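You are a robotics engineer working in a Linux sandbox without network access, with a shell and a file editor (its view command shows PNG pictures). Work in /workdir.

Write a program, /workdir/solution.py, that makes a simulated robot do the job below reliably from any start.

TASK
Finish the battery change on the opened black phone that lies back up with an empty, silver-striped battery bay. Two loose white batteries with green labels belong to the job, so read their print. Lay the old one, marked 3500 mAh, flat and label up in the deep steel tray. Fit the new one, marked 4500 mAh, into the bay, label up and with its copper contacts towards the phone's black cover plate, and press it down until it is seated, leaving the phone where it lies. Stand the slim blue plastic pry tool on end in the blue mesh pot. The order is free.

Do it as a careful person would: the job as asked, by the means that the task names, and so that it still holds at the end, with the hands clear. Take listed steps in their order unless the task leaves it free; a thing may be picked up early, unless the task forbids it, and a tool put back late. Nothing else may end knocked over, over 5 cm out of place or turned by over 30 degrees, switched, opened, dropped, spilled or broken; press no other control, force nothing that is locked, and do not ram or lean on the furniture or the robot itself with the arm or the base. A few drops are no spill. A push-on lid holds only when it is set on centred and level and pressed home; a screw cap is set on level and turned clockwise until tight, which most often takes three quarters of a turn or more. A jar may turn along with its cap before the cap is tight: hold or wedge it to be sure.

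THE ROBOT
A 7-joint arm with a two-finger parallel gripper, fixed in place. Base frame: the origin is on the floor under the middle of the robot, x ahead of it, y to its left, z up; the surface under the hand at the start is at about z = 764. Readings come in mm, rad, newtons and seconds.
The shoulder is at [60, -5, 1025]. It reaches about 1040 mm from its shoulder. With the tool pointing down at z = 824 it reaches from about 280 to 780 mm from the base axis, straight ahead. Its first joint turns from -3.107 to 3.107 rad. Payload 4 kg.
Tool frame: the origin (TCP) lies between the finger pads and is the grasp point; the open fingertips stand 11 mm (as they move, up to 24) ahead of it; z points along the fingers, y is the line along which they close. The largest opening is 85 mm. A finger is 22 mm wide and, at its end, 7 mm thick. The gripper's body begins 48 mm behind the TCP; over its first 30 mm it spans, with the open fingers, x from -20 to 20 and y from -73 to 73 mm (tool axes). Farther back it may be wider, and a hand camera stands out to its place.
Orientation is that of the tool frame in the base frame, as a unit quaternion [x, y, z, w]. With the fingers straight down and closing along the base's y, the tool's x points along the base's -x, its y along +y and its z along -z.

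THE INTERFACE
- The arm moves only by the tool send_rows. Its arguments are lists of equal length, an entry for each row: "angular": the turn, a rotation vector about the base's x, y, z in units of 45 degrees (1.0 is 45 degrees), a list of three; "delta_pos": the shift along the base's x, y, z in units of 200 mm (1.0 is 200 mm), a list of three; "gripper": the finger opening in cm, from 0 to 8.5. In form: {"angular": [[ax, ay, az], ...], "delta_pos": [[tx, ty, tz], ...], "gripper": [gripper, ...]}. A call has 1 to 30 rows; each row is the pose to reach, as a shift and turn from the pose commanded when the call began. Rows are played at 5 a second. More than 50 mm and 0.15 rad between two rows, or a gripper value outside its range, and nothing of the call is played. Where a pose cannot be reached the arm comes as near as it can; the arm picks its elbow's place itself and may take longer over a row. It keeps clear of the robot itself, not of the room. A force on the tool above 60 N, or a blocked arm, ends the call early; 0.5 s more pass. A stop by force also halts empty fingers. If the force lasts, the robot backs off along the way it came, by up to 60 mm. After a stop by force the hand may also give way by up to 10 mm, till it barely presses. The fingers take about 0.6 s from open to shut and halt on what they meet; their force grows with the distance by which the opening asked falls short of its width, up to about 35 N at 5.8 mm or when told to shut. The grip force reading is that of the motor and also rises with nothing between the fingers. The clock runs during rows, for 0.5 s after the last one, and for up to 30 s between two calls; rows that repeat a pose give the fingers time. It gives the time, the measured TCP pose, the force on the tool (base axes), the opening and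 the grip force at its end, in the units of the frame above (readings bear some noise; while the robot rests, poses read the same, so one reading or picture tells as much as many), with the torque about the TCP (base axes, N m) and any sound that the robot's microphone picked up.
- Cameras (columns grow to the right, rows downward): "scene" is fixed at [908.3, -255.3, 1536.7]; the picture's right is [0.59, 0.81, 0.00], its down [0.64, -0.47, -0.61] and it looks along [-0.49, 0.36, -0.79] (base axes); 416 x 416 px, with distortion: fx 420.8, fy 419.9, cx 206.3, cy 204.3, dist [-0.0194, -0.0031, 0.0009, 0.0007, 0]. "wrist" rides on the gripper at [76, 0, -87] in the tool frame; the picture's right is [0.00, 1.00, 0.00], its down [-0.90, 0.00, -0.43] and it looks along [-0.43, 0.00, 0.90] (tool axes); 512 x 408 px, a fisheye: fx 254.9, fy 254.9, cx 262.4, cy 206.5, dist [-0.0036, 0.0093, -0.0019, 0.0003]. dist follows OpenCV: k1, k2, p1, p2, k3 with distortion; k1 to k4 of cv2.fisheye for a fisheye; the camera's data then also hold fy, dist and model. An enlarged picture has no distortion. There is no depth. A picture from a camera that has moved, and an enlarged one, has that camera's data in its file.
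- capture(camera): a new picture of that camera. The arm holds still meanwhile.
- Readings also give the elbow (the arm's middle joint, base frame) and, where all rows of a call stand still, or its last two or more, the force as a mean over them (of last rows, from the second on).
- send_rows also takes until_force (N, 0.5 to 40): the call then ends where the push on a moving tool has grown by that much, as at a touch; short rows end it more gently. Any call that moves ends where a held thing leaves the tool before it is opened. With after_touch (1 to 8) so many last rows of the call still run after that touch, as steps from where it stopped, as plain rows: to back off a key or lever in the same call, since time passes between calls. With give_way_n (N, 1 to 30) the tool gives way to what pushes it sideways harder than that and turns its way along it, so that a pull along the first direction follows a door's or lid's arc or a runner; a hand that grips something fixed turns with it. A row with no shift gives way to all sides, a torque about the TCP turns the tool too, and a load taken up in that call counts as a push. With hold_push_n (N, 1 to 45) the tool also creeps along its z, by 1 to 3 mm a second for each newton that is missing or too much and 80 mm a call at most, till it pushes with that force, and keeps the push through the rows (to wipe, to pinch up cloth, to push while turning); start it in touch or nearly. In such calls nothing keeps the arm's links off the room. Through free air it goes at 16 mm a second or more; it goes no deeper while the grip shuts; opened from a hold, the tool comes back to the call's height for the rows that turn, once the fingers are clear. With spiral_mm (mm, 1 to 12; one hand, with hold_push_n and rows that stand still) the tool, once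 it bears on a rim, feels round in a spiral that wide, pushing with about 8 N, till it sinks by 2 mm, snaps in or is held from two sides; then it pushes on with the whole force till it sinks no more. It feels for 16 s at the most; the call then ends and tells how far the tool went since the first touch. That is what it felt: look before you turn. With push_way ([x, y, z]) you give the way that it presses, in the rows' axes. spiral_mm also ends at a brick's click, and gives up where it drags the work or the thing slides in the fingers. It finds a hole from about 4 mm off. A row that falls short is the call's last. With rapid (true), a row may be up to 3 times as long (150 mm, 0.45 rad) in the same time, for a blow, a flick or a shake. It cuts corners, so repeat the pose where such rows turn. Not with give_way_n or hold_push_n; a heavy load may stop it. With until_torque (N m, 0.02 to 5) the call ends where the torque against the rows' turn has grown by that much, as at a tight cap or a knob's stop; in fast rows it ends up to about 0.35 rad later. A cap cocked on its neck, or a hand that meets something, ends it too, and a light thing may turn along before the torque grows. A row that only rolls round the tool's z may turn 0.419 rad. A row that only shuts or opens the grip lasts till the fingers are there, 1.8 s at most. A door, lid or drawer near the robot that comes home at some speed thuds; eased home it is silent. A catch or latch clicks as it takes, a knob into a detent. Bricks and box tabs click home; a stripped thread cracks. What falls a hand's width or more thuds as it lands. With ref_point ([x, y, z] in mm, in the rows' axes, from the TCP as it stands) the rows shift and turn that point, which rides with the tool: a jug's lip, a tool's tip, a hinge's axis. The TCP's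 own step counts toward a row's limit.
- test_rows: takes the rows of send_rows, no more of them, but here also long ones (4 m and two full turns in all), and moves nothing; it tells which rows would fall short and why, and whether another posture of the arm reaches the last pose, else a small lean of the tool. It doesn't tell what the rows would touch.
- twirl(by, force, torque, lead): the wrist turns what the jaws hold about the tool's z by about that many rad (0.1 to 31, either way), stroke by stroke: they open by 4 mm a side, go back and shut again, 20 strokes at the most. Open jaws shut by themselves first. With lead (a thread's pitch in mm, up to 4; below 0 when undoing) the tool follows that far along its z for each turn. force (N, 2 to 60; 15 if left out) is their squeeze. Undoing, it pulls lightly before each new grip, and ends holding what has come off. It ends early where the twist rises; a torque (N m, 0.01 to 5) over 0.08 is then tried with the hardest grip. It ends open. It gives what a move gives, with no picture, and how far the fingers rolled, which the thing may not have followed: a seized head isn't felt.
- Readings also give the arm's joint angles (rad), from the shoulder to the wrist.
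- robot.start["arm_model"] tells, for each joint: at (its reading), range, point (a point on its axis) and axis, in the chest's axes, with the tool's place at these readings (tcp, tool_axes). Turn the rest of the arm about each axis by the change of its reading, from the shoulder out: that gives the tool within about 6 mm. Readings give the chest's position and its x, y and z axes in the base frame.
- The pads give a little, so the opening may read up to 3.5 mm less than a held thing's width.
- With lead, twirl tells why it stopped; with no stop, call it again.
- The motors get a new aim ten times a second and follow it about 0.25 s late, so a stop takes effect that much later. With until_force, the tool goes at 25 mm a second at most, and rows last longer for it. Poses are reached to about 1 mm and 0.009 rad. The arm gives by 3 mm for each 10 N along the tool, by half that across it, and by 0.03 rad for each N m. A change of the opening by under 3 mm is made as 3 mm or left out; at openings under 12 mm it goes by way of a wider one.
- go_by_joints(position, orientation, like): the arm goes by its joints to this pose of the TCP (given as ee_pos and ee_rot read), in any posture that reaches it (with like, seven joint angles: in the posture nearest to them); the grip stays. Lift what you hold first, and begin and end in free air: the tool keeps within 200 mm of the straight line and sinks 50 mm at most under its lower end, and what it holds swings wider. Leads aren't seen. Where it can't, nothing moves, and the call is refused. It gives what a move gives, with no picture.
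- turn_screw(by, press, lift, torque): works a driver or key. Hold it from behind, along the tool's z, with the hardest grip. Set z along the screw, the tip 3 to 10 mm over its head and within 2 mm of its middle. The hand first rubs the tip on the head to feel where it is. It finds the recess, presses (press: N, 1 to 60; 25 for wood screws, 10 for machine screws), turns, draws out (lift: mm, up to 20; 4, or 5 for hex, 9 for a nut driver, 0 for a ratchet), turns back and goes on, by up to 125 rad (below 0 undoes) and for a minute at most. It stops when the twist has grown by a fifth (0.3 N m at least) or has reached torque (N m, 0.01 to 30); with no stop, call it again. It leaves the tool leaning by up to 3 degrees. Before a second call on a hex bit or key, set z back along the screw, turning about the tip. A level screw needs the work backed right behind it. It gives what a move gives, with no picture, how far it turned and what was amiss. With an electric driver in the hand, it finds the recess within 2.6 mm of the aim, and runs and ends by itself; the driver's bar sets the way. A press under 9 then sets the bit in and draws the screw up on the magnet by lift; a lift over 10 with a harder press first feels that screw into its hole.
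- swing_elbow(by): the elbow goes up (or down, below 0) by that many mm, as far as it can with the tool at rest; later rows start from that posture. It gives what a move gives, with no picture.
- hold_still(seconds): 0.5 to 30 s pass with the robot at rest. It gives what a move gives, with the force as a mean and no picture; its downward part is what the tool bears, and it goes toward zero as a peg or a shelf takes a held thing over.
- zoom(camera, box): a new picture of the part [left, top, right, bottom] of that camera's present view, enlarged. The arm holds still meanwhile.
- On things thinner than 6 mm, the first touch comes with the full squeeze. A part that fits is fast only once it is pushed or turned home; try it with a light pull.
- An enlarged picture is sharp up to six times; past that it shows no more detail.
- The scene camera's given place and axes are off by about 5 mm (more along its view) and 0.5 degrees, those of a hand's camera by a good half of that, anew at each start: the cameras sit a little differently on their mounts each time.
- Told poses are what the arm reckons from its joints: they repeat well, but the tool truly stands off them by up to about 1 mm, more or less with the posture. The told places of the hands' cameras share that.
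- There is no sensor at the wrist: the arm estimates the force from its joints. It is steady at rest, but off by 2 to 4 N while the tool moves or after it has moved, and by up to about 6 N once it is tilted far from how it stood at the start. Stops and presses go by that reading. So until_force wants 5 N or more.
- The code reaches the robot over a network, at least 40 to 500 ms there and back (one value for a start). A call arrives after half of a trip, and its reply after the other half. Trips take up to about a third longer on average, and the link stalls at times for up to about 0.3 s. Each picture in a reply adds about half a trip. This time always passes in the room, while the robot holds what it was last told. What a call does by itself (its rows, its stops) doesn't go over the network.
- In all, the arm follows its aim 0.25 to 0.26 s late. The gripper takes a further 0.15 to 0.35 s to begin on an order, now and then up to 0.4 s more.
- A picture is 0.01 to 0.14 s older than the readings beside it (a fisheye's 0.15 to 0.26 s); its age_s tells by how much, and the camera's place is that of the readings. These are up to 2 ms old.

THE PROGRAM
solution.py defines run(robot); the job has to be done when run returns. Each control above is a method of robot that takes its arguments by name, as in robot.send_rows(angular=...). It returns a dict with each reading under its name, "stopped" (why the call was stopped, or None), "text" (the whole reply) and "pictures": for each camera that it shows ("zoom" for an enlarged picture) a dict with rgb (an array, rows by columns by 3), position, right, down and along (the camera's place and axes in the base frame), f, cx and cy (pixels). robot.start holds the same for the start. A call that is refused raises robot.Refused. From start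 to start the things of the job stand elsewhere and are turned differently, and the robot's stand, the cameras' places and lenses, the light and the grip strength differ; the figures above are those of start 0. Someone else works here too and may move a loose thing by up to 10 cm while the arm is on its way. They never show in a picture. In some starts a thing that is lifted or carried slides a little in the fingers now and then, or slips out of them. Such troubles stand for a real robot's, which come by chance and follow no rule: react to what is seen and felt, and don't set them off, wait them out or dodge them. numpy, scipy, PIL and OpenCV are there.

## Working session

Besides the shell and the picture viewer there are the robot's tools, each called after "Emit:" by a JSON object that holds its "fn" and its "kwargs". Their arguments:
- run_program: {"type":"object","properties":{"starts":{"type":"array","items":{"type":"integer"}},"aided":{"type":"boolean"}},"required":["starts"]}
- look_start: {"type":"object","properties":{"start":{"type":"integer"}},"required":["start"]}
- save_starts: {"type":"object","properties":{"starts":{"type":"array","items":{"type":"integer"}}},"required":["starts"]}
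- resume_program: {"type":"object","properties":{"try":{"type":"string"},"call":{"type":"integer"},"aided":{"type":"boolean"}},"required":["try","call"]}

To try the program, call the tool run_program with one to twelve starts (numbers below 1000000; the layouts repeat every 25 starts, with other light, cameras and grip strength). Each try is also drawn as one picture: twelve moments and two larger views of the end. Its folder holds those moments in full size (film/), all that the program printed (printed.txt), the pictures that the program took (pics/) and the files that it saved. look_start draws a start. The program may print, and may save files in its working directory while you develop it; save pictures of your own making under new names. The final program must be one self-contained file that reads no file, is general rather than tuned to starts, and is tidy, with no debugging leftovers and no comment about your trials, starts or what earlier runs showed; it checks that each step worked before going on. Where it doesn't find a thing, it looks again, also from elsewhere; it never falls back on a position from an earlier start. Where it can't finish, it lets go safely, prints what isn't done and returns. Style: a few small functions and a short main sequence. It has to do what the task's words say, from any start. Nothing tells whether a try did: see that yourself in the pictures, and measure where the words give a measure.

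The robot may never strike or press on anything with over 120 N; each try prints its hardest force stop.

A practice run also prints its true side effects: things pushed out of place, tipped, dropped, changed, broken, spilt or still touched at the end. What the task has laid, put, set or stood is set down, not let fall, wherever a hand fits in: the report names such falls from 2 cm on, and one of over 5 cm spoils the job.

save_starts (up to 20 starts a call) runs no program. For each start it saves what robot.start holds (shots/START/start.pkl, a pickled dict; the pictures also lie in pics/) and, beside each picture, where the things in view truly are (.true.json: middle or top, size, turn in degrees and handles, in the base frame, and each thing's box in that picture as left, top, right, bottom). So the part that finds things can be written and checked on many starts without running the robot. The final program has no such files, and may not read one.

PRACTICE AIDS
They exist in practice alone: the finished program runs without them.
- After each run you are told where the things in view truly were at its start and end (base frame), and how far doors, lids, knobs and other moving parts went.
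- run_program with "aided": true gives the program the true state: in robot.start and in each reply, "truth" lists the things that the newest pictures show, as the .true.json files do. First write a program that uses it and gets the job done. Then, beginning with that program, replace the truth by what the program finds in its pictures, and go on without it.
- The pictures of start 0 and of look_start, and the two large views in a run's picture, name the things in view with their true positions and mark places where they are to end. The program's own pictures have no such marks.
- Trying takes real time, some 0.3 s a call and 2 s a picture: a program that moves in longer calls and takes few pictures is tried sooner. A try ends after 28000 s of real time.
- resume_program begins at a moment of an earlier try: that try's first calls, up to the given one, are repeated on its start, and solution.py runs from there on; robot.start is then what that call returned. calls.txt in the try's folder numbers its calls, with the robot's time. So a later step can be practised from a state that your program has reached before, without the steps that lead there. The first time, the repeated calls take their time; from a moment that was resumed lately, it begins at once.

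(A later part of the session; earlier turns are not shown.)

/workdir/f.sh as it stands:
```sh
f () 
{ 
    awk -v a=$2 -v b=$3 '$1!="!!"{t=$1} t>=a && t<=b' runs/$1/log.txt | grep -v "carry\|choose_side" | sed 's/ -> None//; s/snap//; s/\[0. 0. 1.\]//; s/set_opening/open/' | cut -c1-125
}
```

```bash
cd /workdir && cat build.sh && wc -l p*.py && cat p1_base.py
```

```text
cat p1_base.py p2_vision.py p3_plan.py p4_task.py > final.py
if [ "$1" = final ]; then cp final.py solution.py; else cat final.py dbg.py > solution.py; fi
python -m pyflakes final.py 2>/dev/null; python -c "import ast;ast.parse(open('solution.py').read());exec(open('solution.py').read())"; wc -l final.py
  241 p1_base.py
  205 p2_vision.py
  229 p3_plan.py
  369 p4_task.py
   18 pm.py
    9 pv.py
 1071 total
"""Finish a phone's battery change: old battery into the tray, new one into the bay, pry tool into the pot.

Lengths are in mm and angles in degrees. A thing's pose is that of the middle of its upper face, with x along
its length. The hand's pose is that of the TCP, with x towards its camera and z up the arm.
"""
from collections import namedtuple
from functools import partial
from itertools import product

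import cv2
import numpy as np
from scipy.optimize import least_squares
from scipy.spatial import ConvexHull
from scipy.spatial.transform import Rotation

UP = np.array([0.0, 0.0, 1.0])
BENCH = 764.0                 # rough height of the bench; contacts are found by touch
TRAVEL = BENCH + 130          # the empty hand clears everything on the bench at this height


class Trouble(Exception):
    """A step did not work out and has to be looked at again."""


class Missing(Trouble):
    """A thing was looked for all over the bench and not found."""


def require(condition, trouble):
    if not condition:
        raise Trouble(trouble)


# ---------------------------------------------------------------- geometry

def wrap(angle, period=360):
    return (angle + period / 2) % period - period / 2


def unit(angle):
    return np.array([np.cos(np.radians(angle)), np.sin(np.radians(angle)), 0.0])


def bearing(vector):
    return np.degrees(np.arctan2(vector[1], vector[0]))


def flat_length(vector):
    return np.hypot(vector[0], vector[1])


def at_height(point, z):
    return np.array([point[0], point[1], z])


def turn(yaw, pitch=0.0, roll=0.0):
    return Rotation.from_euler("ZYX", [yaw, pitch, roll], degrees=True).as_matrix()


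class Pose(namedtuple("Pose", "p yaw pitch roll", defaults=(0.0, 0.0))):
    @classmethod
    def of(cls, p, axes):
        return cls(np.array(p, float), *Rotation.from_matrix(axes).as_euler("ZYX", degrees=True))

    @property
    def axes(self):
        return turn(self.yaw, self.pitch, self.roll)

    @property
    def lean(self):
        return np.degrees(np.arccos(np.clip(self.axes[2, 2], -1, 1)))

    def to_base(self, points):
        return self.p + np.asarray(points) @ self.axes.T

    def to_own(self, points):
        return (np.asarray(points) - self.p) @ self.axes

    def moved(self, vector):
        return self._replace(p=self.p + vector)

    def carried(self, before, after):
        """Where this pose ends up if it rides with something that goes from one pose to another."""
        return Pose.of(after.to_base(before.to_own(self.p)), after.axes @ before.axes.T @ self.axes)


ORIGIN = Pose(np.zeros(3), 0.0)


def wrist_turn(hand):
    """About where the arm's last joint stands; its range ends near half a turn either way."""
    return wrap(hand.yaw - bearing(hand.p))


def between(start, end, shares):
    """Hand poses on a straight way, turning the way round that keeps the last joint within its range."""
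    change = np.array(end[1:]) - start[1:]
    near = abs(wrap(change[0])) < 25
    change[0] = wrap(change[0]) if near else bearing(end.p) + wrist_turn(end) - start.yaw
    return [Pose(start.p + k * (end.p - start.p), *(start[1:] + k * change)) for k in shares]


def along(stops, count=6):
    """Hand poses on the way through several stops."""
    poses = [stops[0]._replace(yaw=bearing(stops[0].p) + wrist_turn(stops[0]))]
    for stop in stops[1:]:
        poses += between(poses[-1], stop, np.linspace(0, 1, count + 1)[1:])
    return poses


def overhead(hand, z):
    """The same pose at another height, drawn in where the arm would not reach so far."""
    return hand._replace(p=at_height(hand.p * min(1.0, 750 / flat_length(hand.p)), z))


def lookout(point, height):
    """A pose that looks down on a point of the bench, with all of the hand on its near side."""
    place = max(flat_length(point) - 100, 350) * unit(bearing(point))
    return Pose(at_height(place, BENCH + height), bearing(point), -15)


# ---------------------------------------------------------------- the arm and its camera

class Arm:
    def __init__(self, robot):
        self.robot, self.state, self.opening = robot, robot.start, 85.0
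        self.sounds = ""
        self.lens = lens = robot.start["pictures"]["wrist"]
        self.camera_place = self.hand.to_own(lens["position"])
        self.camera_axes = np.array([lens["right"], lens["down"], lens["along"]]) @ self.hand.axes
        self.camera_error = np.zeros(3)

    @property
    def hand(self):
        """The measured pose; its yaw counts whole turns the way the last joint does."""
        hand = Pose.of(self.state["ee_pos"], Rotation.from_quat(self.state["ee_rot"]).as_matrix() * [1, -1, -1])
        near = bearing(hand.p) + np.degrees(self.state["joint angles"][6])
        return hand._replace(yaw=near + wrap(hand.yaw - near))

    @property
    def width(self):
        return self.state["gripper_width"]

    @property
    def push(self):
        return np.array(self.state.get("mean force", self.state["contact_force"]), float)

    def rows(self, start, poses):
        turns = Rotation.from_matrix([pose.axes @ start.axes.T for pose in poses]).as_rotvec(degrees=True)
        return dict(delta_pos=[((pose.p - start.p) / 200).tolist() for pose in poses],
                    angular=(turns / 45).tolist(), gripper=[self.opening / 10] * len(poses))

    def reaches(self, stops):
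        """Whether the arm gets through these poses with a little reach to spare."""
        way = along([self.hand, *(stop.moved(10 * unit(bearing(stop.p))) for stop in stops)], 30 // len(stops))
        return "would fall short" not in self.robot.test_rows(**self.rows(way[0], way[1:]))["text"]

    def go(self, target, step=40.0, rest=1, **options):
        """Move in a straight line, easing in and out; tell whether a touch ended the move."""
        start = self.hand
        end = between(start, target, [1.0])[0]
        rows = max(np.linalg.norm(end.p - start.p) / step, np.linalg.norm(np.subtract(end[1:], start[1:])) / 7.5)
        speeds = [0.5] + [1.0] * int(rows) + [0.5]
        poses = [start] + between(start, target, [*np.cumsum(speeds) / sum(speeds)] + [1.0] * rest)
        for first in range(0, len(poses) - 1, 30):
            self.state = self.robot.send_rows(**self.rows(poses[first], poses[first + 1:first + 31]), **options)
            self.sounds += str(self.state.get("heard", ""))
            require("out of reach" not in self.state["text"], "a pose is out of the arm's reach")
            if self.state["stopped"]:
                require("as was asked" in self.state["stopped"], self.state["stopped"].split(";")[0])
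                return True
        return False

    def unwind(self, target):
        """Go to a pose in free air with the elbow up, so that it is the last joint that turns the hand."""
        orientation = Rotation.from_matrix(target.axes * [1, -1, -1]).as_quat()
        like = [float(np.radians(bearing(target.p))), 0.2, 0.0, 1.5, 0.0, 1.2, 0.0]
        self.state = self.robot.go_by_joints(position=target.p.tolist(), orientation=orientation.tolist(), like=like)

    def settle(self, target):
        """Go to a pose and correct what the arm missed it by."""
        for _ in range(3):
            require(not self.go(target, step=5, rest=2, until_force=15), "something is in the hand's way")
            if np.linalg.norm(self.hand.p - target.p) < 0.4:
                break

    def rise(self, height, step=40.0, **options):
        return self.go(self.hand.moved(height * UP), step, **options)

    def touch(self, depth, up=UP):
        """Go down slowly by this much at most; tell whether something was met."""
        return self.go(self.hand.moved(-depth * up), step=2.5, until_force=6)

    def set_opening(self, opening):
        self.opening = opening
        self.rise(0, rest=2)

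    def look(self, point, radius):
        """An enlarged picture of the hand's camera that takes in this much round a point."""
        ring = self.hand.to_own([point + radius * unit(a) for a in range(0, 360, 30)])
        rays = (ring - self.camera_place) @ self.camera_axes.T
        off_axis = np.hypot(rays[:, 0], rays[:, 1])
        pixels = rays[:, :2] * (self.lens["f"] * np.arctan2(off_axis, rays[:, 2]) / off_axis)[:, None]
        pixels = np.clip(pixels, [-170, -195], 170) + [self.lens["cx"], self.lens["cy"]]
        low, high = pixels.min(0), pixels.max(0)
        return self.zoom(np.r_[low, np.maximum(high, low + 30)])

    def zoom(self, box):
        reply = self.robot.zoom(camera="wrist", box=[int(v) for v in box])
        self.sounds += str(reply.get("heard", ""))
        return View(reply["pictures"]["zoom"], box, self.hand.axes @ self.camera_error)


class View:
    """An undistorted picture with its camera."""

    def __init__(self, picture, box=None, error=0.0):
        self.rgb, self.box = np.asarray(picture["rgb"], np.float32), box
        self.eye = np.array(picture["position"], float) - error
        lens = np.array([[picture["f"], 0, picture["cx"]], [0, picture["f"], picture["cy"]], [0, 0, 1]])
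        self.matrix = lens @ np.array([picture["right"], picture["down"], picture["along"]])

    def pixels(self, points):
        rays = (points - self.eye) @ self.matrix.T
        return rays[..., :2] / np.maximum(rays[..., 2:], 1e-6)

    def shows(self, points):
        pixels = self.pixels(points)
        return bool(np.all((pixels > 0) & (pixels < self.rgb.shape[1::-1])))

    def rays(self, pixels):
        pixels = np.asarray(pixels, float)
        return np.concatenate([pixels, np.ones_like(pixels[..., :1])], -1) @ np.linalg.inv(self.matrix).T

    def from_above(self, image, pose, length, width, mm):
        """Resample an image in a pose's plane: columns run along its x, rows along its y."""
        size = np.array([round(length / mm), round(width / mm)])
        corner = pose.to_base(np.append(-(size - 1) / 2 * mm, 0))
        plane = np.column_stack([pose.axes[:, 0] * mm, pose.axes[:, 1] * mm, corner - self.eye])
        return cv2.warpPerspective(image, self.matrix @ plane, tuple(size.tolist()),
                                   flags=cv2.INTER_LINEAR | cv2.WARP_INVERSE_MAP)
```

```bash
cd /workdir && cat p2_vision.py
```

```text
# ---------------------------------------------------------------- what the things look like

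def whiteness(rgb):
    return rgb.min(2)


def brightness(rgb):
    return rgb.max(2)


def coloured(rgb, first_hue, last_hue, least_saturation):
    hue, saturation, value = cv2.split(cv2.cvtColor(cv2.GaussianBlur(rgb, (0, 0), 0.8), cv2.COLOR_RGB2HSV))
    return np.float32((hue > first_hue) & (hue < last_hue) & (saturation > least_saturation) & (value > 30))


def deep_blue(rgb, least_saturation=0.3):
    return coloured(rgb, 213, 242, least_saturation)


def green(rgb):
    return cv2.morphologyEx(coloured(rgb, 130, 175, 0.3), cv2.MORPH_CLOSE, np.ones((3, 3)))


def cyanness(rgb):
    return np.maximum(rgb[..., 1:].min(2) - rgb[..., 0], 0)


def outline(length, width, x=0.0, y=0.0, z=0.0, corner=0.0, dark=False):
    """Edge points of a rounded rectangle, each with the way the shade rises there."""
    rows = []
    for angle, out, along in (0, length, width), (90, width, length), (180, length, width), (270, width, length):
        normal, tangent, half = unit(angle), unit(angle + 90), along / 2 - corner
        count = int(np.ceil(half / 1.5))
        rows += [(out / 2 * normal + half * (2 * i + 1 - count) / count * tangent, normal) for i in range(count)]
        if corner:
            pivot = (out / 2 - corner) * normal + half * tangent
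            rows += [(pivot + corner * unit(angle + a), unit(angle + a)) for a in (15, 45, 75)]
    return np.array([[*(p + [x, y, z]), *(n if dark else -n)] for p, n in rows])


def body(length, width, height, x=0.0, corner=0.0):
    """Points on the walls of an upright box."""
    levels = np.arange(0, height, 8.0)
    return np.vstack([outline(length, width, x, z=-level, corner=corner)[:, :3] for level in levels])


# period: the turn after which it looks the same; sure: the share of its edges that has to be seen
Kind = namedtuple("Kind", "height period shade sure edges body")

STRIPES = [outline(65.8, 7.25, y=y, z=-4.5, dark=True) for y in (18.1, -18.1)]
PLATE_MARKS = [outline(11.1, 11.1, 51.2, corner=5.55), outline(6.5, 6.5, 67.0, 10.4),
               outline(7.0, 7.0, 67.7, -3.5), outline(8.7, 5.8, 55.6, -10.9)]

BATTERY = Kind(4, 360, whiteness, 0.65,
               np.vstack([outline(69.9, 58.9, 2.6), outline(10.4, 35.7, -14.1, dark=True)]), body(76, 60, 4))
PHONE = Kind(7, 360, brightness, 0.55,        # its pose is that of the bay, with x towards the cover plate
             np.vstack([outline(153, 70, 17.5, z=-1, corner=8, dark=True), *STRIPES, *3 * PLATE_MARKS]),
             body(156, 72, 7, 17.5, corner=8))
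BAY = PHONE._replace(period=180, sure=0.85, edges=np.vstack(STRIPES), body=body(80, 62, 4))
TRAY = Kind(30, 180, whiteness, 0.7, outline(128, 98.4, corner=10),
            np.vstack([body(130, 100, 30, corner=10), body(120, 90, 30, corner=6)]))
POT = Kind(85, 90, cyanness, 0.55,
           np.vstack([outline(74, 74, corner=13), outline(64.6, 64.6, corner=8, dark=True)]),
           np.vstack([body(74, 74, 85, corner=13), body(63, 63, 85, corner=8)]))
PRY = Kind(6, 180, deep_blue, None, None, body(87, 8, 6))
THINGS = {"old": BATTERY, "new": BATTERY, "phone": PHONE, "tray": TRAY, "pot": POT, "pry": PRY}

# the strokes of the first digit on a battery's label, to the right of and above that digit's middle
DIGIT_PLACE = (-14.1, 13.7, 0.0)
DIGITS = {
    "old": [(-1.0, 1.3), (-0.6, 1.9), (0.2, 2.1), (1.0, 1.9), (1.3, 1.2), (0.9, 0.5), (0.0, 0.1),
            (0.9, -0.2), (1.4, -0.9), (1.1, -1.6), (0.2, -1.9), (-0.6, -1.7), (-1.0, -1.0)],
    "new": [(1.0, -2.0), (1.0, 2.1), (0.6, 2.1), (-1.2, -0.9), (1.8, -0.9)]}


# ---------------------------------------------------------------- finding things in a picture

def candidates(view, kind, middle, span):
    """Rough poses in a square of the bench where the picture's edges run like those of the thing."""
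    mm, plane = 2.0, Pose(middle, 0.0)
    half = int(np.linalg.norm(kind.edges[:, :2], axis=1).max() / mm) + 1
    span += 2 * half * mm
    image = cv2.GaussianBlur(np.log(kind.shade(view.rgb) + 20), (0, 0), 1.0)
    image = cv2.GaussianBlur(view.from_above(image, plane, span, span, mm), (0, 0), 0.8)
    slope = np.dstack(np.gradient(image)[::-1])
    slope /= np.linalg.norm(slope, axis=2, keepdims=True) + 0.04
    yaws, scores = np.arange(0, kind.period, 5.0), []
    for yaw in yaws:
        pattern = np.zeros((2 * half + 1, 2 * half + 1, 2), np.float32)
        columns, rows = np.round(kind.edges[:, :3] @ turn(yaw)[:2].T / mm).astype(int).T + half
        pattern[rows, columns] = kind.edges[:, 3:] @ turn(yaw)[:2].T
        scores.append(cv2.matchTemplate(slope, pattern, cv2.TM_CCORR))
    best, best_yaw = np.max(scores, 0), yaws[np.argmax(scores, 0)]
    for _ in range(4):
        row, column = np.unravel_index(best.argmax(), best.shape)
        offset = (np.array([column, row]) - (len(best) - 1) / 2) * mm
        yield Pose(middle + np.append(offset, 0), best_yaw[row, column])
        cv2.circle(best, (int(column), int(row)), 10, -1e3, -1)


def trace_edges(view, image, points, normals, reach):
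    """For each edge point, the pixel nearby where the shade rises most steeply, and whether the rise is clear."""
    steps = np.arange(-reach - 1, reach + 1.01, 0.2)
    pixels = view.pixels(points[:, None] + normals[:, None] * steps[:, None]).astype(np.float32)
    values = cv2.remap(image, pixels, None, cv2.INTER_LINEAR, borderValue=np.nan)
    values = cv2.GaussianBlur(values, (9, 1), 2)
    rise = np.nan_to_num(np.gradient(values, axis=1))
    peak = 5 + (rise * (1 - 0.3 * (steps / reach) ** 2))[:, 5:-5].argmax(1)
    index = np.arange(len(points))
    before, at, after = (rise[index, peak + k] for k in (-1, 0, 1))
    offset = steps[peak] + 0.2 * np.clip((after - before) / np.maximum(4 * at - 2 * (before + after), 1e-6), -1, 1)
    clear = values[index, peak + 5] + 10 > 1.15 * (values[index, peak - 5] + 10)
    return view.pixels(points + normals * offset[:, None]), clear


Fit = namedtuple("Fit", "pose seen")      # seen: the share of the edges that lie where they belong


def fit(view, kind, pose):
    """Refine a pose on the picture's edges. Only a battery may lean."""
    image = cv2.GaussianBlur(kind.shade(view.rgb), (0, 0), 0.7)
    points, normals = kind.edges[:, :3], kind.edges[:, 3:]
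    first = values = np.r_[pose.p, pose[1:]]
    hold = np.array(4 * [0.01] + 2 * [0.05 if kind is BATTERY else 100.0])

    def gaps(v):
        axes = turn(*v[3:])
        eye, own_rays = (view.eye - v[:3]) @ axes, rays @ axes
        met = eye + own_rays * (points[:, 2:] - eye[2]) / own_rays[:, 2:]
        return np.sum((met - points) * normals, 1)

    for reach in 4.0, 3.0, 2.0, 1.2:
        pixels, clear = trace_edges(view, image, pose.to_base(points), normals @ pose.axes.T, reach)
        rays = view.rays(pixels)
        values = least_squares(lambda v: np.r_[gaps(v)[clear], hold * (v - first)], values,
                               loss="cauchy", f_scale=reach / 5, max_nfev=25).x
        pose = Pose(values[:3], *values[3:])
    return Fit(pose, np.mean(clear & (np.abs(gaps(values)) < 0.7)))


def clearest(fits, kind):
    return [pose for pose, seen in sorted(fits, key=lambda found: -found.seen) if seen >= kind.sure]


def bars(view, colour, middle, span):
    """Pose, length and width of each patch of a colour, as it appears at the height of a point."""
    mm = 0.4
    mask = np.uint8(view.from_above(colour(view.rgb), Pose(middle, 0.0), span, span, mm) > 0.5)
    for contour in cv2.findContours(mask, cv2.RETR_EXTERNAL, cv2.CHAIN_APPROX_SIMPLE)[0]:
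        centre, sides, angle = cv2.minAreaRect(contour)
        if cv2.contourArea(contour) * mm ** 2 > 25:
            place = middle + np.append((np.array(centre) - (len(mask) - 1) / 2) * mm, 0)
            yield Pose(place, angle + 90 * (sides[1] > sides[0])), (max(sides) + 1) * mm, (min(sides) + 1) * mm


def fit_round_label(view, label):
    """Fit a battery round a green label, trying level and leaning poses until one matches well."""
    fits, leans = [], [(0, 0)] + [lean for a in (25, -25, 45, -45) for lean in ((a, 0), (0, a))]
    for lean, side in product(leans, (90, -90)):
        guess = Pose(label.p, label.yaw + side, *lean)
        fits.append(fit(view, BATTERY, guess._replace(p=guess.to_base([14.1, 0, 0]))))
        if fits[-1].seen > 0.9:
            break
    return max(fits, key=lambda found: found.seen)


def find(view, kind, middle, span):
    """The things of a kind that the picture shows in a level square round a point, the clearest first."""
    if kind is PRY:
        found = bars(view, deep_blue, middle - 3 * UP, span + 90)
        return [pose.moved(3 * UP) for pose, length, width in found if 77 < length < 98 and 4 < width < 14]
    if kind is BATTERY:
        found = bars(view, green, middle, span + 70)
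        fits = [fit_round_label(view, pose) for pose, length, width in found if 20 < length < 45 and width < 16]
    else:
        fits = [fit(view, kind, rough) for rough in candidates(view, kind, middle, span)]
    return [pose for pose in clearest(fits, kind) if -20 < pose.p[2] - middle[2] < 40]


def find_again(view, kind, pose):
    """The thing's exact pose, if the picture shows it close to this one."""
    if kind is PRY:
        found = find(view, PRY, pose.p, 30)
    else:
        found = clearest([fit(view, kind, pose.moved([x, y, 0])) for x, y in product((0, 6, -6), repeat=2)], kind)
    for fitted in found:
        turned = wrap(fitted.yaw - pose.yaw, kind.period)
        if abs(turned) < 8 and np.linalg.norm(fitted.p - pose.p) < 16:
            return fitted._replace(yaw=pose.yaw + turned)
    return None


def read_label(view, battery):
    """Tell the old battery (3500) from the new one (4500) by its first digit; None where it is unclear."""
    place = Pose(np.array(DIGIT_PLACE), -90).carried(ORIGIN, battery)
    patch = view.from_above(whiteness(view.rgb), place, 4.8, 6.6, 0.1)
    scores = {}
    for name, strokes in DIGITS.items():
        glyph = np.zeros((56, 38), np.float32)
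        cv2.polylines(glyph, [np.round(np.array(strokes) * 10 + [17, 27]).astype(np.int32)], False, 1.0, 8)
        scores[name] = cv2.matchTemplate(patch, cv2.GaussianBlur(glyph, (0, 0), 2.5), cv2.TM_CCOEFF_NORMED).max()
    worse, better = sorted(scores, key=scores.get)
    return better if scores[better] > max(0.7, scores[worse] + 0.15) else None
```

```bash
cd /workdir && cat p3_plan.py
```

```text
# ---------------------------------------------------------------- the hand's shape

# rise: how far the lower of the two gripped spots lies above the thing's middle
Grip = namedtuple("Grip", "hand opening width rise")


def tip_reach(opening):
    """How far the fingertips stand ahead of the TCP."""
    return float(np.interp(opening, [20, 40, 60, 70, 85], [24.2, 22.4, 18.8, 16.1, 11.0]))


def hand_parts(opening):
    """Boxes round one half of the hand: from and to in x, in the distance from its middle plane, and in z."""
    jaw = opening / 2
    return np.array([[-11, 11, jaw, jaw + 8, -tip_reach(opening), -6], [-11, 11, jaw, jaw + 13, -6, 8],
                     [-13, 13, jaw, jaw + 21, 8, 20], [-13, 13, 0, jaw + 32, 20, 30],
                     [-18, 18, 0, min(jaw + 48, 75), 30, 48], [-20, 20, 0, min(jaw + 58, 75), 48, 86],
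                     [-55, 97, 0, 45, 84, 170]])


def fingertips(hand, opening):
    """The corners of the two fingers' ends."""
    return hand.to_base([[x, side * (opening / 2 + y), -tip_reach(opening)]
                         for x, y, side in product((-11, 11), (0, 7), (-1, 1))])


def box_round(kind):
    low, high = kind.body.min(0), kind.body.max(0)
    return np.array([[low[0], high[0], 0, high[1], -kind.height, 0]])


def gap_to(boxes, points):
    points = np.column_stack([points[:, 0], abs(points[:, 1]), points[:, 2]])[:, None]
    outside = np.maximum(np.maximum(boxes[:, 0::2] - points, points - boxes[:, 1::2]), 0)
    return np.linalg.norm(outside, axis=2).min(initial=np.inf)


def grip_on(thing, kind, place, side, pitch, roll=0, play=8.5):
    """The hand astride a thing, with the lowest corner of its fingertips level with the thing's underside."""
    width = 2 * np.max(kind.body @ unit(side + 90))
    axes, opening = turn(side, pitch, roll), width + play
    tip = axes @ [11 * np.sign(pitch), 0, -tip_reach(opening)]
    hand = Pose(place * unit(side) + (opening / 2 * abs(axes[2, 1]) - kind.height) * UP - tip, side, pitch, roll)
    spots = thing.to_base([place * unit(side) + width / 2 * unit(side + a) for a in (90, -90)])
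    return Grip(hand.carried(ORIGIN, thing), opening, width, spots[:, 2].min() - thing.p[2])


def levelled(pose):
    return Pose(pose.p, pose.yaw) if pose.lean < 2.5 else pose


# ---------------------------------------------------------------- what is known about the bench

SEARCH_HEIGHT = 350
SEARCH_POINTS = [radius * unit(azimuth) for radius, azimuth in
                 [(610, 20), (610, -5), (610, 45), (450, 45), (450, 10), (450, -25), (640, -25), (680, 10)]]


class Bench:
    """Where the things of the job were first and last seen, and which of them is in the hand."""

    def __init__(self, arm):
        self.arm, self.poses, self.first_poses, self.fresh, self.load = arm, {}, {}, set(), None
        self.patch = None         # the outline round all the things where they were first seen
        self.bad_spots = []       # where the fingers came down in vain
        self.tried = []           # the grips that were tried since a thing was last in the hand

    def note(self, name, pose):
        self.poses[name] = pose
        self.fresh.add(name)
        self.first_poses.setdefault(name, pose)
        bodies = [first.to_base(THINGS[thing].body) for thing, first in self.first_poses.items()]
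        self.patch = ConvexHull(np.vstack(bodies)[:, :2])

    def which_battery(self, pose):
        for name in "old", "new":
            if name in self.fresh and flat_length(self.poses[name].p - pose.p) < 8:
                return name
        view = self.arm.look(pose.p, 55)
        return read_label(view, fit(view, BATTERY, pose).pose)

    def overlook(self, point, height):
        """Look down on a point and note the things in view."""
        self.arm.go(lookout(point, height), rest=2)
        view = self.arm.look(at_height(point, BENCH), height)
        for name in "old", "phone", "tray", "pot", "pry":
            kind = THINGS[name]
            found = find(view, kind, at_height(point, BENCH + 3 + kind.height), 2 * height)
            found = [pose for pose in found if view.shows(pose.to_base(kind.body))]
            for pose in found if kind is BATTERY else found[:1]:
                name = self.which_battery(pose) if kind is BATTERY else name
                if name:
                    self.note(name, pose)

    def search(self, names):
        for point in SEARCH_POINTS:
            if self.fresh.issuperset(names):
                break
            self.overlook(point, SEARCH_HEIGHT)

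    def locate(self, name):
        """Take a fresh look at a thing, and search for it if it is no longer near where it was."""
        self.fresh.discard(name)
        if name in self.poses:
            self.overlook(self.poses[name].p, 190)
        self.search([name])
        if name not in self.fresh:
            raise Missing(f"{name} is not to be seen")
        return self.poses[name]

    def known(self, name):
        return self.poses[name] if name in self.fresh else self.locate(name)

    def confirm(self, name, kind=None):
        """Measure a thing closely from where the hand is; with a load, by the edges ahead of the fingers."""
        kind, last = kind or THINGS[name], self.poses[name]
        if self.load:
            kind = kind._replace(edges=kind.edges[self.arm.hand.to_own(last.to_base(kind.edges[:, :3]))[:, 0] > 10])
        pose = find_again(self.arm.look(last.p, np.abs(kind.body[:, :2]).max() + 20), kind, last)
        if not pose:
            self.fresh.discard(name)
            raise Trouble(f"{name} is not where it was")
        self.poses[name] = pose
        return pose

    def unload(self):
        """The load leaves the hand about here; where it comes to rest has yet to be seen."""
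        self.poses[self.load.name] = self.load.pose_with(self.arm.hand)
        self.fresh.discard(self.load.name)
        self.load = None

    def front(self):
        """The robot's side of the row that the things form along the bench: the hand may lean that way."""
        places = np.array([pose.p[:2] for pose in self.first_poses.values()])
        across = np.linalg.svd(places - places.mean(0))[2][1]
        return bearing(-across * np.sign(across @ places.mean(0)))

    def allows(self, hand):
        """Whether the last joint is within its range and the wrist stays out of the space behind the things."""
        back = -unit(self.front())
        rearmost = max(pose.p @ back for pose in self.first_poses.values())
        return abs(wrist_turn(hand)) < 168 and hand.to_base([0, 0, 280]) @ back < rearmost + 60

    def stray(self, points):
        """How far points lie outside the patch that the things first took up; other clutter may lie there."""
        sides = self.patch.equations
        return max((points[:, :2] @ sides[:, :2].T + sides[:, 2]).max(), 0)

    def lies_over(self, name, pose):
        """Whether a pose's middle lies within a thing's outline."""
        return name in self.poses and not gap_to(box_round(THINGS[name]), self.poses[name].to_own([pose.p]) * [1, 1, 0])

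    def obstacles(self, *but):
        bodies = [pose.to_base(THINGS[name].body) for name, pose in self.poses.items() if name not in but]
        return np.vstack([np.zeros((0, 3)), *bodies])

    def space(self, name, pose):
        """The least distance to the other things if a thing lay at this pose."""
        points = pose.to_base(THINGS[name].body)
        return min(gap_to(box_round(THINGS[other]), place.to_own(points))
                   for other, place in self.poses.items() if other != name)

    def room(self, name, pose, grip):
        """The least distance to the other things as the hand comes down on a thing at this pose."""
        points = self.obstacles(name, "phone" if self.lies_over("phone", pose) else None)
        points = np.vstack([points[pose.to_own(points)[:, 2] > 1.5 - THINGS[name].height], *self.bad_spots])
        hands = along([overhead(grip.hand.moved(30 * pose.axes[:, 2]), TRAVEL), grip.hand])
        return min(gap_to(hand_parts(grip.opening), hand.to_own(points)) for hand in hands)


class Load:
    """A thing in the fingers. Its pose is kept as if the hand still stood where it took hold."""

    def __init__(self, arm, name, pose, opening):
        self.arm, self.name, self.opening, self.hand, self.width = arm, name, opening, arm.hand, arm.width
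        self.pose = self.origin = pose
        self.view = arm.look(pose.p, 65)
        self.first_end = self.far_end() if name == "pry" else None

    @property
    def held(self):
        return self.arm.width > self.width - 4

    def pose_with(self, hand):
        return self.pose.carried(self.hand, hand)

    def hand_for(self, target):
        return self.hand.carried(self.pose, target)

    def gap(self, hand, points):
        """The least distance from the hand and this load to some points."""
        return min(gap_to(box_round(THINGS[self.name]), self.pose_with(hand).to_own(points)),
                   gap_to(hand_parts(self.opening), hand.to_own(points)))

    def lowest(self, hand):
        return self.pose_with(hand).to_base(THINGS[self.name].body)[:, 2].min() - THINGS[self.name].height

    def measure(self):
        """See how the thing sits in the fingers now."""
        require(self.held, f"{self.name} slipped out of the fingers")
        self.view.rgb = self.arm.zoom(self.view.box).rgb
        self.pose = self.pry_pose() if self.name == "pry" else self.battery_pose()

    def battery_pose(self):
        pose, seen = fit(self.view, BATTERY, self.pose)
        if seen < BATTERY.sure:
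            found = find(self.view, BATTERY, self.pose.p, 60)
            require(found, f"{self.name} is not to be seen in the fingers")
            pose = found[0]
        return pose

    def far_end(self):
        """How far along the pry tool's place on the bench its free end appears."""
        middle = Pose(self.origin.p - 3 * UP, self.hand.yaw)
        parts = [(middle.to_own(pose.p), length) for pose, length, _ in bars(self.view, deep_blue, middle.p, 150)]
        ends = [place[0] + length / 2 for place, length in parts if abs(place[1]) < 5]
        require(ends, "pry is not to be seen in the fingers")
        return max(ends)

    def pry_pose(self):
        """It can swing round the pads; the line of sight to its free end tells how far."""
        middle = Pose(self.origin.p - 3 * UP, self.hand.yaw)
        pads, eye = middle.to_own(self.hand.to_base([0, 0, -21])) * [1, 0, 0], middle.to_own(self.view.eye)
        swings = [Pose(pads - turn(0, pitch) @ pads, 0.0, pitch) for pitch in np.arange(-20, 60, 0.5)]
        rays = np.array([swing.to_base([self.first_end, 0, 0]) for swing in swings]) - eye
        swing = swings[np.abs(eye[0] - rays[:, 0] * eye[2] / rays[:, 2] - self.far_end()).argmin()]
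        return Pose(middle.to_base(swing.to_base(3 * UP)), middle.yaw, swing.pitch)
```

```bash
cd /workdir && cat p4_task.py
```

```text
# ---------------------------------------------------------------- getting ready

def raise_arm(bench):
    bench.arm.go(overhead(bench.arm.hand, BENCH + SEARCH_HEIGHT))
    bench.arm.unwind(lookout(SEARCH_POINTS[0], SEARCH_HEIGHT))


def survey(bench):
    bench.search(THINGS)


def calibrate(bench):
    """Find how the camera sits on the hand, from the phone as it is seen from three sides."""
    arm, phone = bench.arm, bench.locate("phone")
    places, terms = [], []
    for side, pitch in (0, 0), (-60, -20), (-120, 0):
        hand = Pose(phone.p, bearing(phone.p) + side, pitch)
        arm.go(hand.moved(hand.axes @ [-20, 0, 125]), rest=2)
        places.append(bench.confirm("phone", BAY).p)
        terms.append(np.hstack([np.eye(3), arm.hand.axes]))
    solution, misfit = np.linalg.lstsq(np.vstack(terms), np.hstack(places), rcond=None)[:2]
    require(misfit[0] < 2, "the phone was moved while it was being measured")
    arm.camera_error += solution[3:]
    bench.poses["phone"] = bench.poses["phone"]._replace(p=solution[:3])


# ---------------------------------------------------------------- picking, carrying and setting down

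def any_grips(kind, pose):
    """Each way to take hold of a thing just to move it, with its cost."""
    shares, rolls = ((0, -0.4, -0.85), (0, 10, -10)) if kind is PRY else ((0, 0.35, -0.35, 0.7, -0.7), (0,))
    for side, share, pitch, roll in product((0, 90, 180, 270), shares, (0, -12, 12, -24, -36), rolls):
        grip = grip_on(pose, kind, share * np.max(kind.body @ unit(side)), side, pitch, roll, play=7)
        if grip.opening <= 85:
            yield 2 * abs(share) + abs(pitch) / 18 + abs(roll) / 5, grip


def choose_grip(bench, name, options, margin):
    """Of (cost, grip) options, the best that is clear of the bench and the neighbours and within reach, if any."""
    pose, ranked = levelled(bench.poses[name]), []
    underside = pose.to_base(THINGS[name].body)[:, 2].min() - THINGS[name].height
    for cost, grip in options:
        tips = fingertips(grip.hand, grip.opening)
        sunk = max(1.3 - grip.rise, 0) if bench.lies_over("phone", pose) else 0      # it may lie partly in the bay
        if bench.allows(grip.hand) and sunk < 1.8 and tips[:, 2].min() > underside - 2:
            room = bench.room(name, pose, grip)
            failures = sum(np.allclose(grip.hand.axes, other.hand.axes, atol=0.05) for other in bench.tried)
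            if room > margin:
                ranked.append((cost + 4 * sunk + 12 / room + bench.stray(tips) / 8 + 2 * failures, grip))
    return next((grip for _, grip in sorted(ranked, key=lambda option: option[0]) if in_reach(bench, grip)), None)


def in_reach(bench, grip):
    return bench.arm.reaches([overhead(grip.hand, TRAVEL), grip.hand.moved(30 * UP), grip.hand.moved(-5 * UP)])


def come_astride(bench, name, grip):
    """Come down round a thing until the fingertips touch; give its pose and how far short of it they stopped."""
    arm, planned = bench.arm, levelled(bench.poses[name])
    up, arm.opening = planned.axes[:, 2], grip.opening
    arm.go(overhead(grip.hand.moved(30 * up), TRAVEL))
    arm.go(grip.hand.moved(30 * up), rest=2)
    pose = levelled(bench.confirm(name))
    hand = grip.hand.carried(planned, pose)
    arm.settle(hand.moved(14 * up))
    touched = arm.touch(22 if pose.lean < 8 else 17, up)
    short = (arm.hand.p - hand.p) @ up
    if touched and name == "pry":      # its height is known only by touch
        pose, short = pose.moved(short * UP), 0
    return pose, short, touched


def pick(bench, name, grip):
    """Grip a thing and lift it clear. Where the fingers come down in vain, later grips keep off that spot."""
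    arm = bench.arm
    bench.tried.append(grip)
    pose, short, touched = come_astride(bench, name, grip)
    if short < 6:
        arm.rise(-2 * touched)
        arm.set_opening(max(grip.width - 8.5, 0))
    if short >= 6 or abs(arm.width - grip.width) > 3:
        bench.bad_spots.append(fingertips(arm.hand.moved(2 * UP), grip.opening))
        arm.set_opening(grip.opening)
        raise Trouble(f"the fingers missed {name}")
    bench.load, bench.tried = Load(arm, name, pose, grip.opening), []
    arm.rise(7, step=1.5)
    arm.rise(10, step=5, rest=2)
    bench.load.measure()


def way_to(bench, hand):
    """Stops on the lowest way to a pose on which hand and load clear everything."""
    start, load, points = bench.arm.hand, bench.load, bench.obstacles(bench.load.name)
    for z in min(start.p[2], hand.p[2]) + np.arange(0, 200, 5):
        stops = [end if end.p[2] >= z else overhead(end, z) for end in (start, hand)]
        if all(load.lowest(pose) > BENCH + 3 and load.gap(pose, points) > 8 for pose in along(stops, 20)):
            break
    return [stop for stop in stops if stop is not start and stop is not hand] + [hand]


def carry(bench, hand):
    for stop in way_to(bench, hand):
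        bench.arm.go(stop, step=25, rest=2)


def set_down(bench, target, height):
    """Lower the load onto a pose from this height above it, by touch, and let go."""
    arm, load = bench.arm, bench.load
    carry(bench, load.hand_for(target).moved(height * UP))
    load.measure()
    arm.settle(load.hand_for(target).moved(height * UP))
    if height > 15:
        arm.go(load.hand_for(target).moved(10 * UP), step=10)
    require(arm.touch(30), f"{load.name} met nothing to rest on")
    let_go(bench)


def let_go(bench):
    arm, load = bench.arm, bench.load
    bench.unload()
    arm.set_opening(load.opening)
    if load.width + 5 < arm.width < load.opening - 1:      # the fingers are caught between walls
        arm.set_opening(arm.width - 3.5)
    arm.rise(10, step=4)
    withdraw(arm)


def withdraw(arm):
    arm.go(overhead(arm.hand, max(arm.hand.p[2] + 30, TRAVEL)), step=25)


def free_place(bench, name, grip, grips):
    """The hand's pose for laying a thing held with this grip in the open, with room for the best of those grips."""
    pose, kind, options = levelled(bench.poses[name]), THINGS[name], []
    ways = [(first.p - pose.p) * share for first in bench.first_poses.values() for share in (0.15, 0.3, 0.5, 0.75, 1)]
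    for way, yaw in product(ways, range(0, 360, 15)):
        target = Pose(at_height(pose.p + way, BENCH + 3 + kind.height), yaw)
        laying, space = grip._replace(hand=grip.hand.carried(pose, target)), bench.space(name, target)
        if space > 12 and bench.allows(laying.hand):
            cost, taking = min(grips(bench, target), key=lambda option: option[0], default=(np.inf, laying))
            room = min(space, bench.room(name, target, laying), bench.room(name, target, taking))
            effort = flat_length(way) / 60 + abs(wrist_turn(laying.hand) - wrist_turn(grip.hand)) / 60
            spots = np.vstack([target.to_base(kind.body), *(fingertips(*each[:2]) for each in (laying, taking))])
            if room > 8 and bench.allows(taking.hand):
                options.append((cost + effort + 100 / room + bench.stray(spots), laying, taking))
    for _, laying, taking in sorted(options, key=lambda option: option[0])[:60]:
        if in_reach(bench, laying) and in_reach(bench, taking):
            return laying.hand
    raise Trouble(f"there is no free place for {name}")


def take(bench, name, grips):
    """Pick a thing up with one of the grips that its job needs; where it is hemmed in, first lay it out in the open."""
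    pose, margin = levelled(bench.known(name)), 7 if name == "pry" else 3
    grip = choose_grip(bench, name, grips(bench, pose), margin)
    if not grip:
        grip = choose_grip(bench, name, any_grips(THINGS[name], pose), margin / 2)
        if not grip:
            bench.bad_spots.clear()
            raise Trouble(f"there is no room to take hold of {name}")
        hand = free_place(bench, name, grip, grips)
        pick(bench, name, grip)
        set_down(bench, bench.load.pose_with(hand), 13)
        grip = choose_grip(bench, name, grips(bench, levelled(bench.locate(name))), margin)
        require(grip, f"{name} is still hemmed in")
    pick(bench, name, grip)


def recover(bench):
    """After a trouble: put back what is still held and take the hand clear."""
    arm, load = bench.arm, bench.load
    if load and load.held:
        carry(bench, load.hand.moved(15 * UP))
        arm.touch(30)
        return let_go(bench)
    if load:
        bench.unload()
    withdraw(arm)


# ---------------------------------------------------------------- the batteries

def battery_grips(bench, battery, sides=(0, 180)):
    """Best across its width, near its middle, with room to spare and with the camera on the open side."""
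    for place, side, pitch, play in product((0, 10, -10, 20, -20), sides, (0, 12, -12), (8.5, 5.5)):
        grip = grip_on(battery, BATTERY, place, side, pitch, play=play)
        facing_back = abs(wrap(grip.hand.yaw - bench.front())) > 90
        yield abs(place) / 8 + abs(pitch) / 4 + side % 180 / 30 + 2 * (play < 8) + facing_back, grip


def bay_grips(bench, battery):
    """Those grips with which the wrist can also turn the battery to match the bay."""
    return [(cost, grip) for cost, grip in battery_grips(bench, battery, (0, 90, 180, 270))
            if bench.allows(grip.hand.carried(battery, bench.poses["phone"]))]


def touch_middle(bench, name):
    """Set the shut fingertips on the middle of a battery."""
    arm, battery = bench.arm, bench.poses[name]
    hand = Pose(battery.p + tip_reach(0) * UP, bearing(battery.p))
    arm.opening = 85
    arm.go(overhead(hand, TRAVEL))
    arm.go(hand.moved(30 * UP - 20 * unit(hand.yaw)), rest=2)
    require(flat_length(bench.confirm(name).p - battery.p) < 5, f"{name} has been moved")
    arm.set_opening(0)
    clearance = 8 + battery.lean / 4
    arm.go(hand.moved(clearance * UP))
    require(arm.touch(clearance + 12), f"the fingers did not meet {name}")


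def in_tray(bench):
    """The old battery's pose on the tray's floor: crosswise, so that the fingers have room."""
    tray = bench.poses["tray"]
    targets = [Pose(tray.p - 22 * UP, tray.yaw + side) for side in (90, -90)]
    turns = np.array([wrist_turn(bench.load.hand_for(target)) for target in targets])
    return targets[np.argmin(np.abs(turns - wrist_turn(bench.arm.hand)) + 360 * (np.abs(turns) > 160))]


def old_is_laid(bench):
    battery = bench.locate("old")
    corners = bench.known("tray").to_own(battery.to_base(BATTERY.body))
    return battery.lean < 6 and np.all(np.abs(corners[:, :2]) < [62, 47]) and corners[:, 2].max() < -10


def slide_flat(bench):
    """Draw a battery that leans in the tray down its slope, under a light push, until it is off the rim."""
    touch_middle(bench, "old")
    arm, downhill = bench.arm, unit(bearing(bench.poses["old"].axes[:, 2]))
    arm.go(arm.hand.moved(18 * downhill), step=2, rest=2, hold_push_n=7)
    arm.rise(30, step=8)
    withdraw(arm)


def lay_old(bench):
    battery = bench.poses["old"]
    if bench.lies_over("tray", battery) and not choose_grip(bench, "old", any_grips(BATTERY, battery), 3):
        return slide_flat(bench)
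    take(bench, "old", battery_grips)
    carry(bench, bench.load.hand_for(in_tray(bench)).moved(36 * UP))
    bench.confirm("tray")
    set_down(bench, in_tray(bench), 36)


def new_is_in_bay(bench):
    battery, bay = bench.locate("new"), bench.known("phone")
    corners = bay.to_own(battery.to_base(BATTERY.body))
    return np.all(np.abs(corners[:, :2]) < [41, 32]) and abs(wrap(battery.yaw - bay.yaw)) < 3


def new_is_seated(bench):
    return "snap" in bench.arm.sounds and new_is_in_bay(bench)


def press_home(bench):
    """Press on the battery's middle, harder step by step, until it snaps in."""
    arm = bench.arm
    touch_middle(bench, "new")
    for _ in range(14):
        if "snap" in arm.sounds or arm.push[2] > 48:
            break
        arm.rise(-2.5, rest=2)
    arm.rise(30, step=8)
    withdraw(arm)


def fit_new(bench):
    if not new_is_in_bay(bench):
        take(bench, "new", bay_grips)
        hand = bench.load.hand_for(bench.poses["phone"])
        carry(bench, hand.moved(16 * UP - 68 * unit(hand.yaw)))      # held back, so that the camera sees the bay
        set_down(bench, bench.confirm("phone", BAY).moved(4 * UP), 12)
        require(new_is_in_bay(bench), "the new battery did not drop into the bay")
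    press_home(bench)


# ---------------------------------------------------------------- the pry tool

def pry_grips(bench, pry):
    """Near one end with the hand leaning to the open side, so that it can be stood up without the hand lying flat."""
    for side, pitch in product((0, 180), (-30, -36, -24)):
        grip = grip_on(pry, PRY, -36.5, side, pitch)
        off_front = abs(wrap(grip.hand.yaw + 180 - bench.front()))
        if off_front < 115:
            yield off_front / 60 + abs(pitch + 32) / 6, grip


def in_pot(pot, side):
    """The pry tool's pose on the pot's floor, leaning a little towards the wall away from the hand."""
    foot = Pose(pot.to_base([0, 0, -POT.height]) - 8 * unit(side), side, 82)
    return foot.moved(foot.axes @ [-43.5, 0, 0])


def choose_side(bench, pot):
    """The side of the pot from which the hand stands the pry tool in: square to a wall, on the open side."""
    def cost(side):
        return abs(wrap(side - bench.front())) / 45 + abs(wrap(side - pot.yaw, 90)) / 15

    for side in sorted(pot.yaw + np.arange(0, 360, 15), key=cost):
        hand = bench.load.hand_for(in_pot(pot, side))
        if bench.allows(hand) and bench.arm.reaches(way_to(bench, hand.moved(100 * UP)) + [hand]):
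            return side
    raise Trouble("the pot is out of reach")


def pry_stands(bench):
    pot = bench.locate("pot")
    if "pry" in bench.fresh and flat_length(bench.poses["pry"].p - pot.p) > 40:      # it lies on the bench
        return False
    for pose, length, _ in bars(bench.arm.look(pot.p, 75), partial(deep_blue, least_saturation=0.45), pot.p, 130):
        ends = pot.to_own(pose.to_base([[-length / 2, 0, 0], [length / 2, 0, 0]]))
        if length > 10 and np.abs(ends[:, :2]).max() < 38:
            return True
    return False


def stand_pry(bench):
    bench.locate("pry")
    take(bench, "pry", pry_grips)
    side = choose_side(bench, bench.poses["pot"])
    carry(bench, bench.load.hand_for(in_pot(bench.poses["pot"], side)).moved(100 * UP))
    set_down(bench, in_pot(bench.confirm("pot"), side), 100)


# ---------------------------------------------------------------- the job

JOBS = {"the new battery is not seated in the bay": (new_is_seated, fit_new),
        "the old battery does not lie in the tray": (old_is_laid, lay_old),
        "the pry tool does not stand in the pot": (pry_stands, stand_pry)}


def attempt(bench, step, tries):
    """Run a step until it works; after each trouble, leave the hand empty and clear."""
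    for _ in range(tries):
        try:
            step(bench)
            return True
        except Missing as trouble:
            print("trouble:", trouble)
            return False
        except (Trouble, bench.arm.robot.Refused) as trouble:
            print("trouble:", trouble)
            get_clear(bench)
    return False


def get_clear(bench):
    for _ in range(3):
        try:
            return recover(bench)
        except (Trouble, bench.arm.robot.Refused) as trouble:
            print("trouble while getting clear:", trouble)


def work_on(is_done, do, bench):
    if not is_done(bench):
        do(bench)
        require(is_done(bench), "the step did not leave things as it should")


def run(robot):
    bench = Bench(Arm(robot))
    for step in raise_arm, survey, calibrate:
        attempt(bench, step, 3)
    undone = list(JOBS)
    for _ in range(3):
        undone = [job for job in undone if not attempt(bench, partial(work_on, *JOBS[job]), 6)]
    print("\n".join("not done: " + job for job in undone) or "all done")
```

```bash
cd /workdir && source f.sh; f 026_start32 75 160 | cut -c1-200 | head -90; cat dbg.py | head -80
```

```text
76 open 66 hand [433.6 151.1 824.8] 12.9 -0.3 0.2 w 65.9 F [ 0.9 -1.   0.8] 
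80 locate old -> [433.2 151.4 796.4] 193.5 -0.2 -1.1 
83 locate old -> [433.4 151.4 796.4] 193.5 -0.2 -1.1 
83 choose_grip old 3 -> [433.4 151.3 804. ] 103.5 -1.1 0.2 open 83 
83 choose_grip old 3 -> [433.4 151.4 808.9] 13.5 0.0 0.0 open 68 
!! trouble: old is not where it was
93 locate old -> [433.5 151.4 796.8] 193.6 -0.1 -1.3 
93 choose_grip old 3 -> [433.6 151.2 804.5] 103.6 -1.3 0.1 open 83 
93 choose_grip old 3 -> [433.5 151.4 809.3] 13.6 0.0 0.0 open 68 
99 confirm old -> [434.  150.9 795. ] 193.6 -0.1 1.2 
104 touch 22  -> True hand [434.6 150.8 808.4] 13.4 -0.3 -0.2 w 69.0 F [ 0.8 -1.9  4. ] 
108 open 51.50000000000001 hand [435.4 151.8 811.1] 13.4 -0.5 0.1 w 60.1 F [-0.5 -0.8  9.5] 
112 measure in hand [ -1.4  -0.5 -16.6] -179.7 -0.9 0.2 w 60.1
114 confirm tray -> [388.3 131.9 790.6] 101.6 -0.0 0.0 
116 measure in hand [ -1.7  -0.5 -17. ] -179.7 -1.3 0.4 w 60.1
!! trouble: stopped in row 5: the held thing left the tool
126 locate old -> [388.5 133.7 770.1] 193.0 -0.1 0.3 
!! DROP [  7.9 -48.9   4.1] 91.5 -0.2 -1.1 True 48
129 locate old -> [388.3 133.3 770.2] 193.1 -0.4 0.3 
129 choose_grip old 3 -> [388.3 133.3 782.7] 13.1 0.0 0.0 open 68 
!! trouble: old is not where it was
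139 locate old -> [388.5 133.5 770. ] 193.0 -0.2 0.3 
139 choose_grip old 3 -> [388.5 133.5 782.5] 13.0 0.0 0.0 open 68 
!! trouble: old is not where it was


# ---- debugging wrappers (not in the final program)
import time as _time
np.set_printoptions(suppress=True, precision=1, linewidth=200)
def _say(*a):
    with open('log.txt', 'a') as f: f.write(' '.join(map(str, a)) + '\n')
_print = print
def print(*a):
    _say('!!', *a); _print(f"{_A[0].state['t']:.0f}", *[str(x)[:70] for x in a])
def _f(v):
    if isinstance(v, Pose): return f"{v.p} {v.yaw:.1f} {v.pitch:.1f} {v.roll:.1f}"
    if isinstance(v, Grip): return _f(v.hand) + f" open {v.opening:.0f}"
    if isinstance(v, (Bench, Arm, Load, Kind)) or callable(v) or isinstance(v, (list, dict)) or hasattr(v, '__next__'): return ""
    return str(v)
_A = []
def _log(owner, name, extra=None):
    fn = getattr(owner, name) if owner else globals()[name]
    def w(*a, **k):
        r = fn(*a, **k)
        arm = _A[0]
        _say(f"{arm.state['t']:.0f}", name, *[x for x in map(_f, a) if x], '->', _f(r), extra(arm, *a) if extra else '')
        return r
    setattr(owner, name, w) if owner else globals().__setitem__(name, w)
_init = Arm.__init__
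def _i(self, robot): _init(self, robot); _A[:] = [self]
Arm.__init__ = _i
_st = lambda arm, *a: f"hand {_f(arm.hand)} w {arm.width} F {arm.push} {arm.sounds}"
_log(Bench, 'locate'); _log(Bench, 'confirm'); _log(Arm, 'touch', _st); _log(Arm, 'set_opening', _st)
_log(Load, 'measure', lambda arm, l: f"in hand {_f(l.pose.carried(l.hand, ORIGIN))} w {arm.width}")
_log(None, 'calibrate', lambda arm, b: arm.camera_error); _log(None, 'choose_grip'); _log(None, 'choose_side'); _log(None, 'free_place')
_log(None, 'carry')
_log(None, 'new_is_in_bay', lambda arm, b: _f(b.poses['new'].carried(b.poses['phone'], ORIGIN)))
_log(None, 'press_home', _st)
_rise = Arm.rise
def _r(self, h, *a, **k):
    r = _rise(self, h, *a, **k)
    if h == -2.5: _say('   press', self.hand.p, self.push, self.sounds)
    return r
Arm.rise = _r
```

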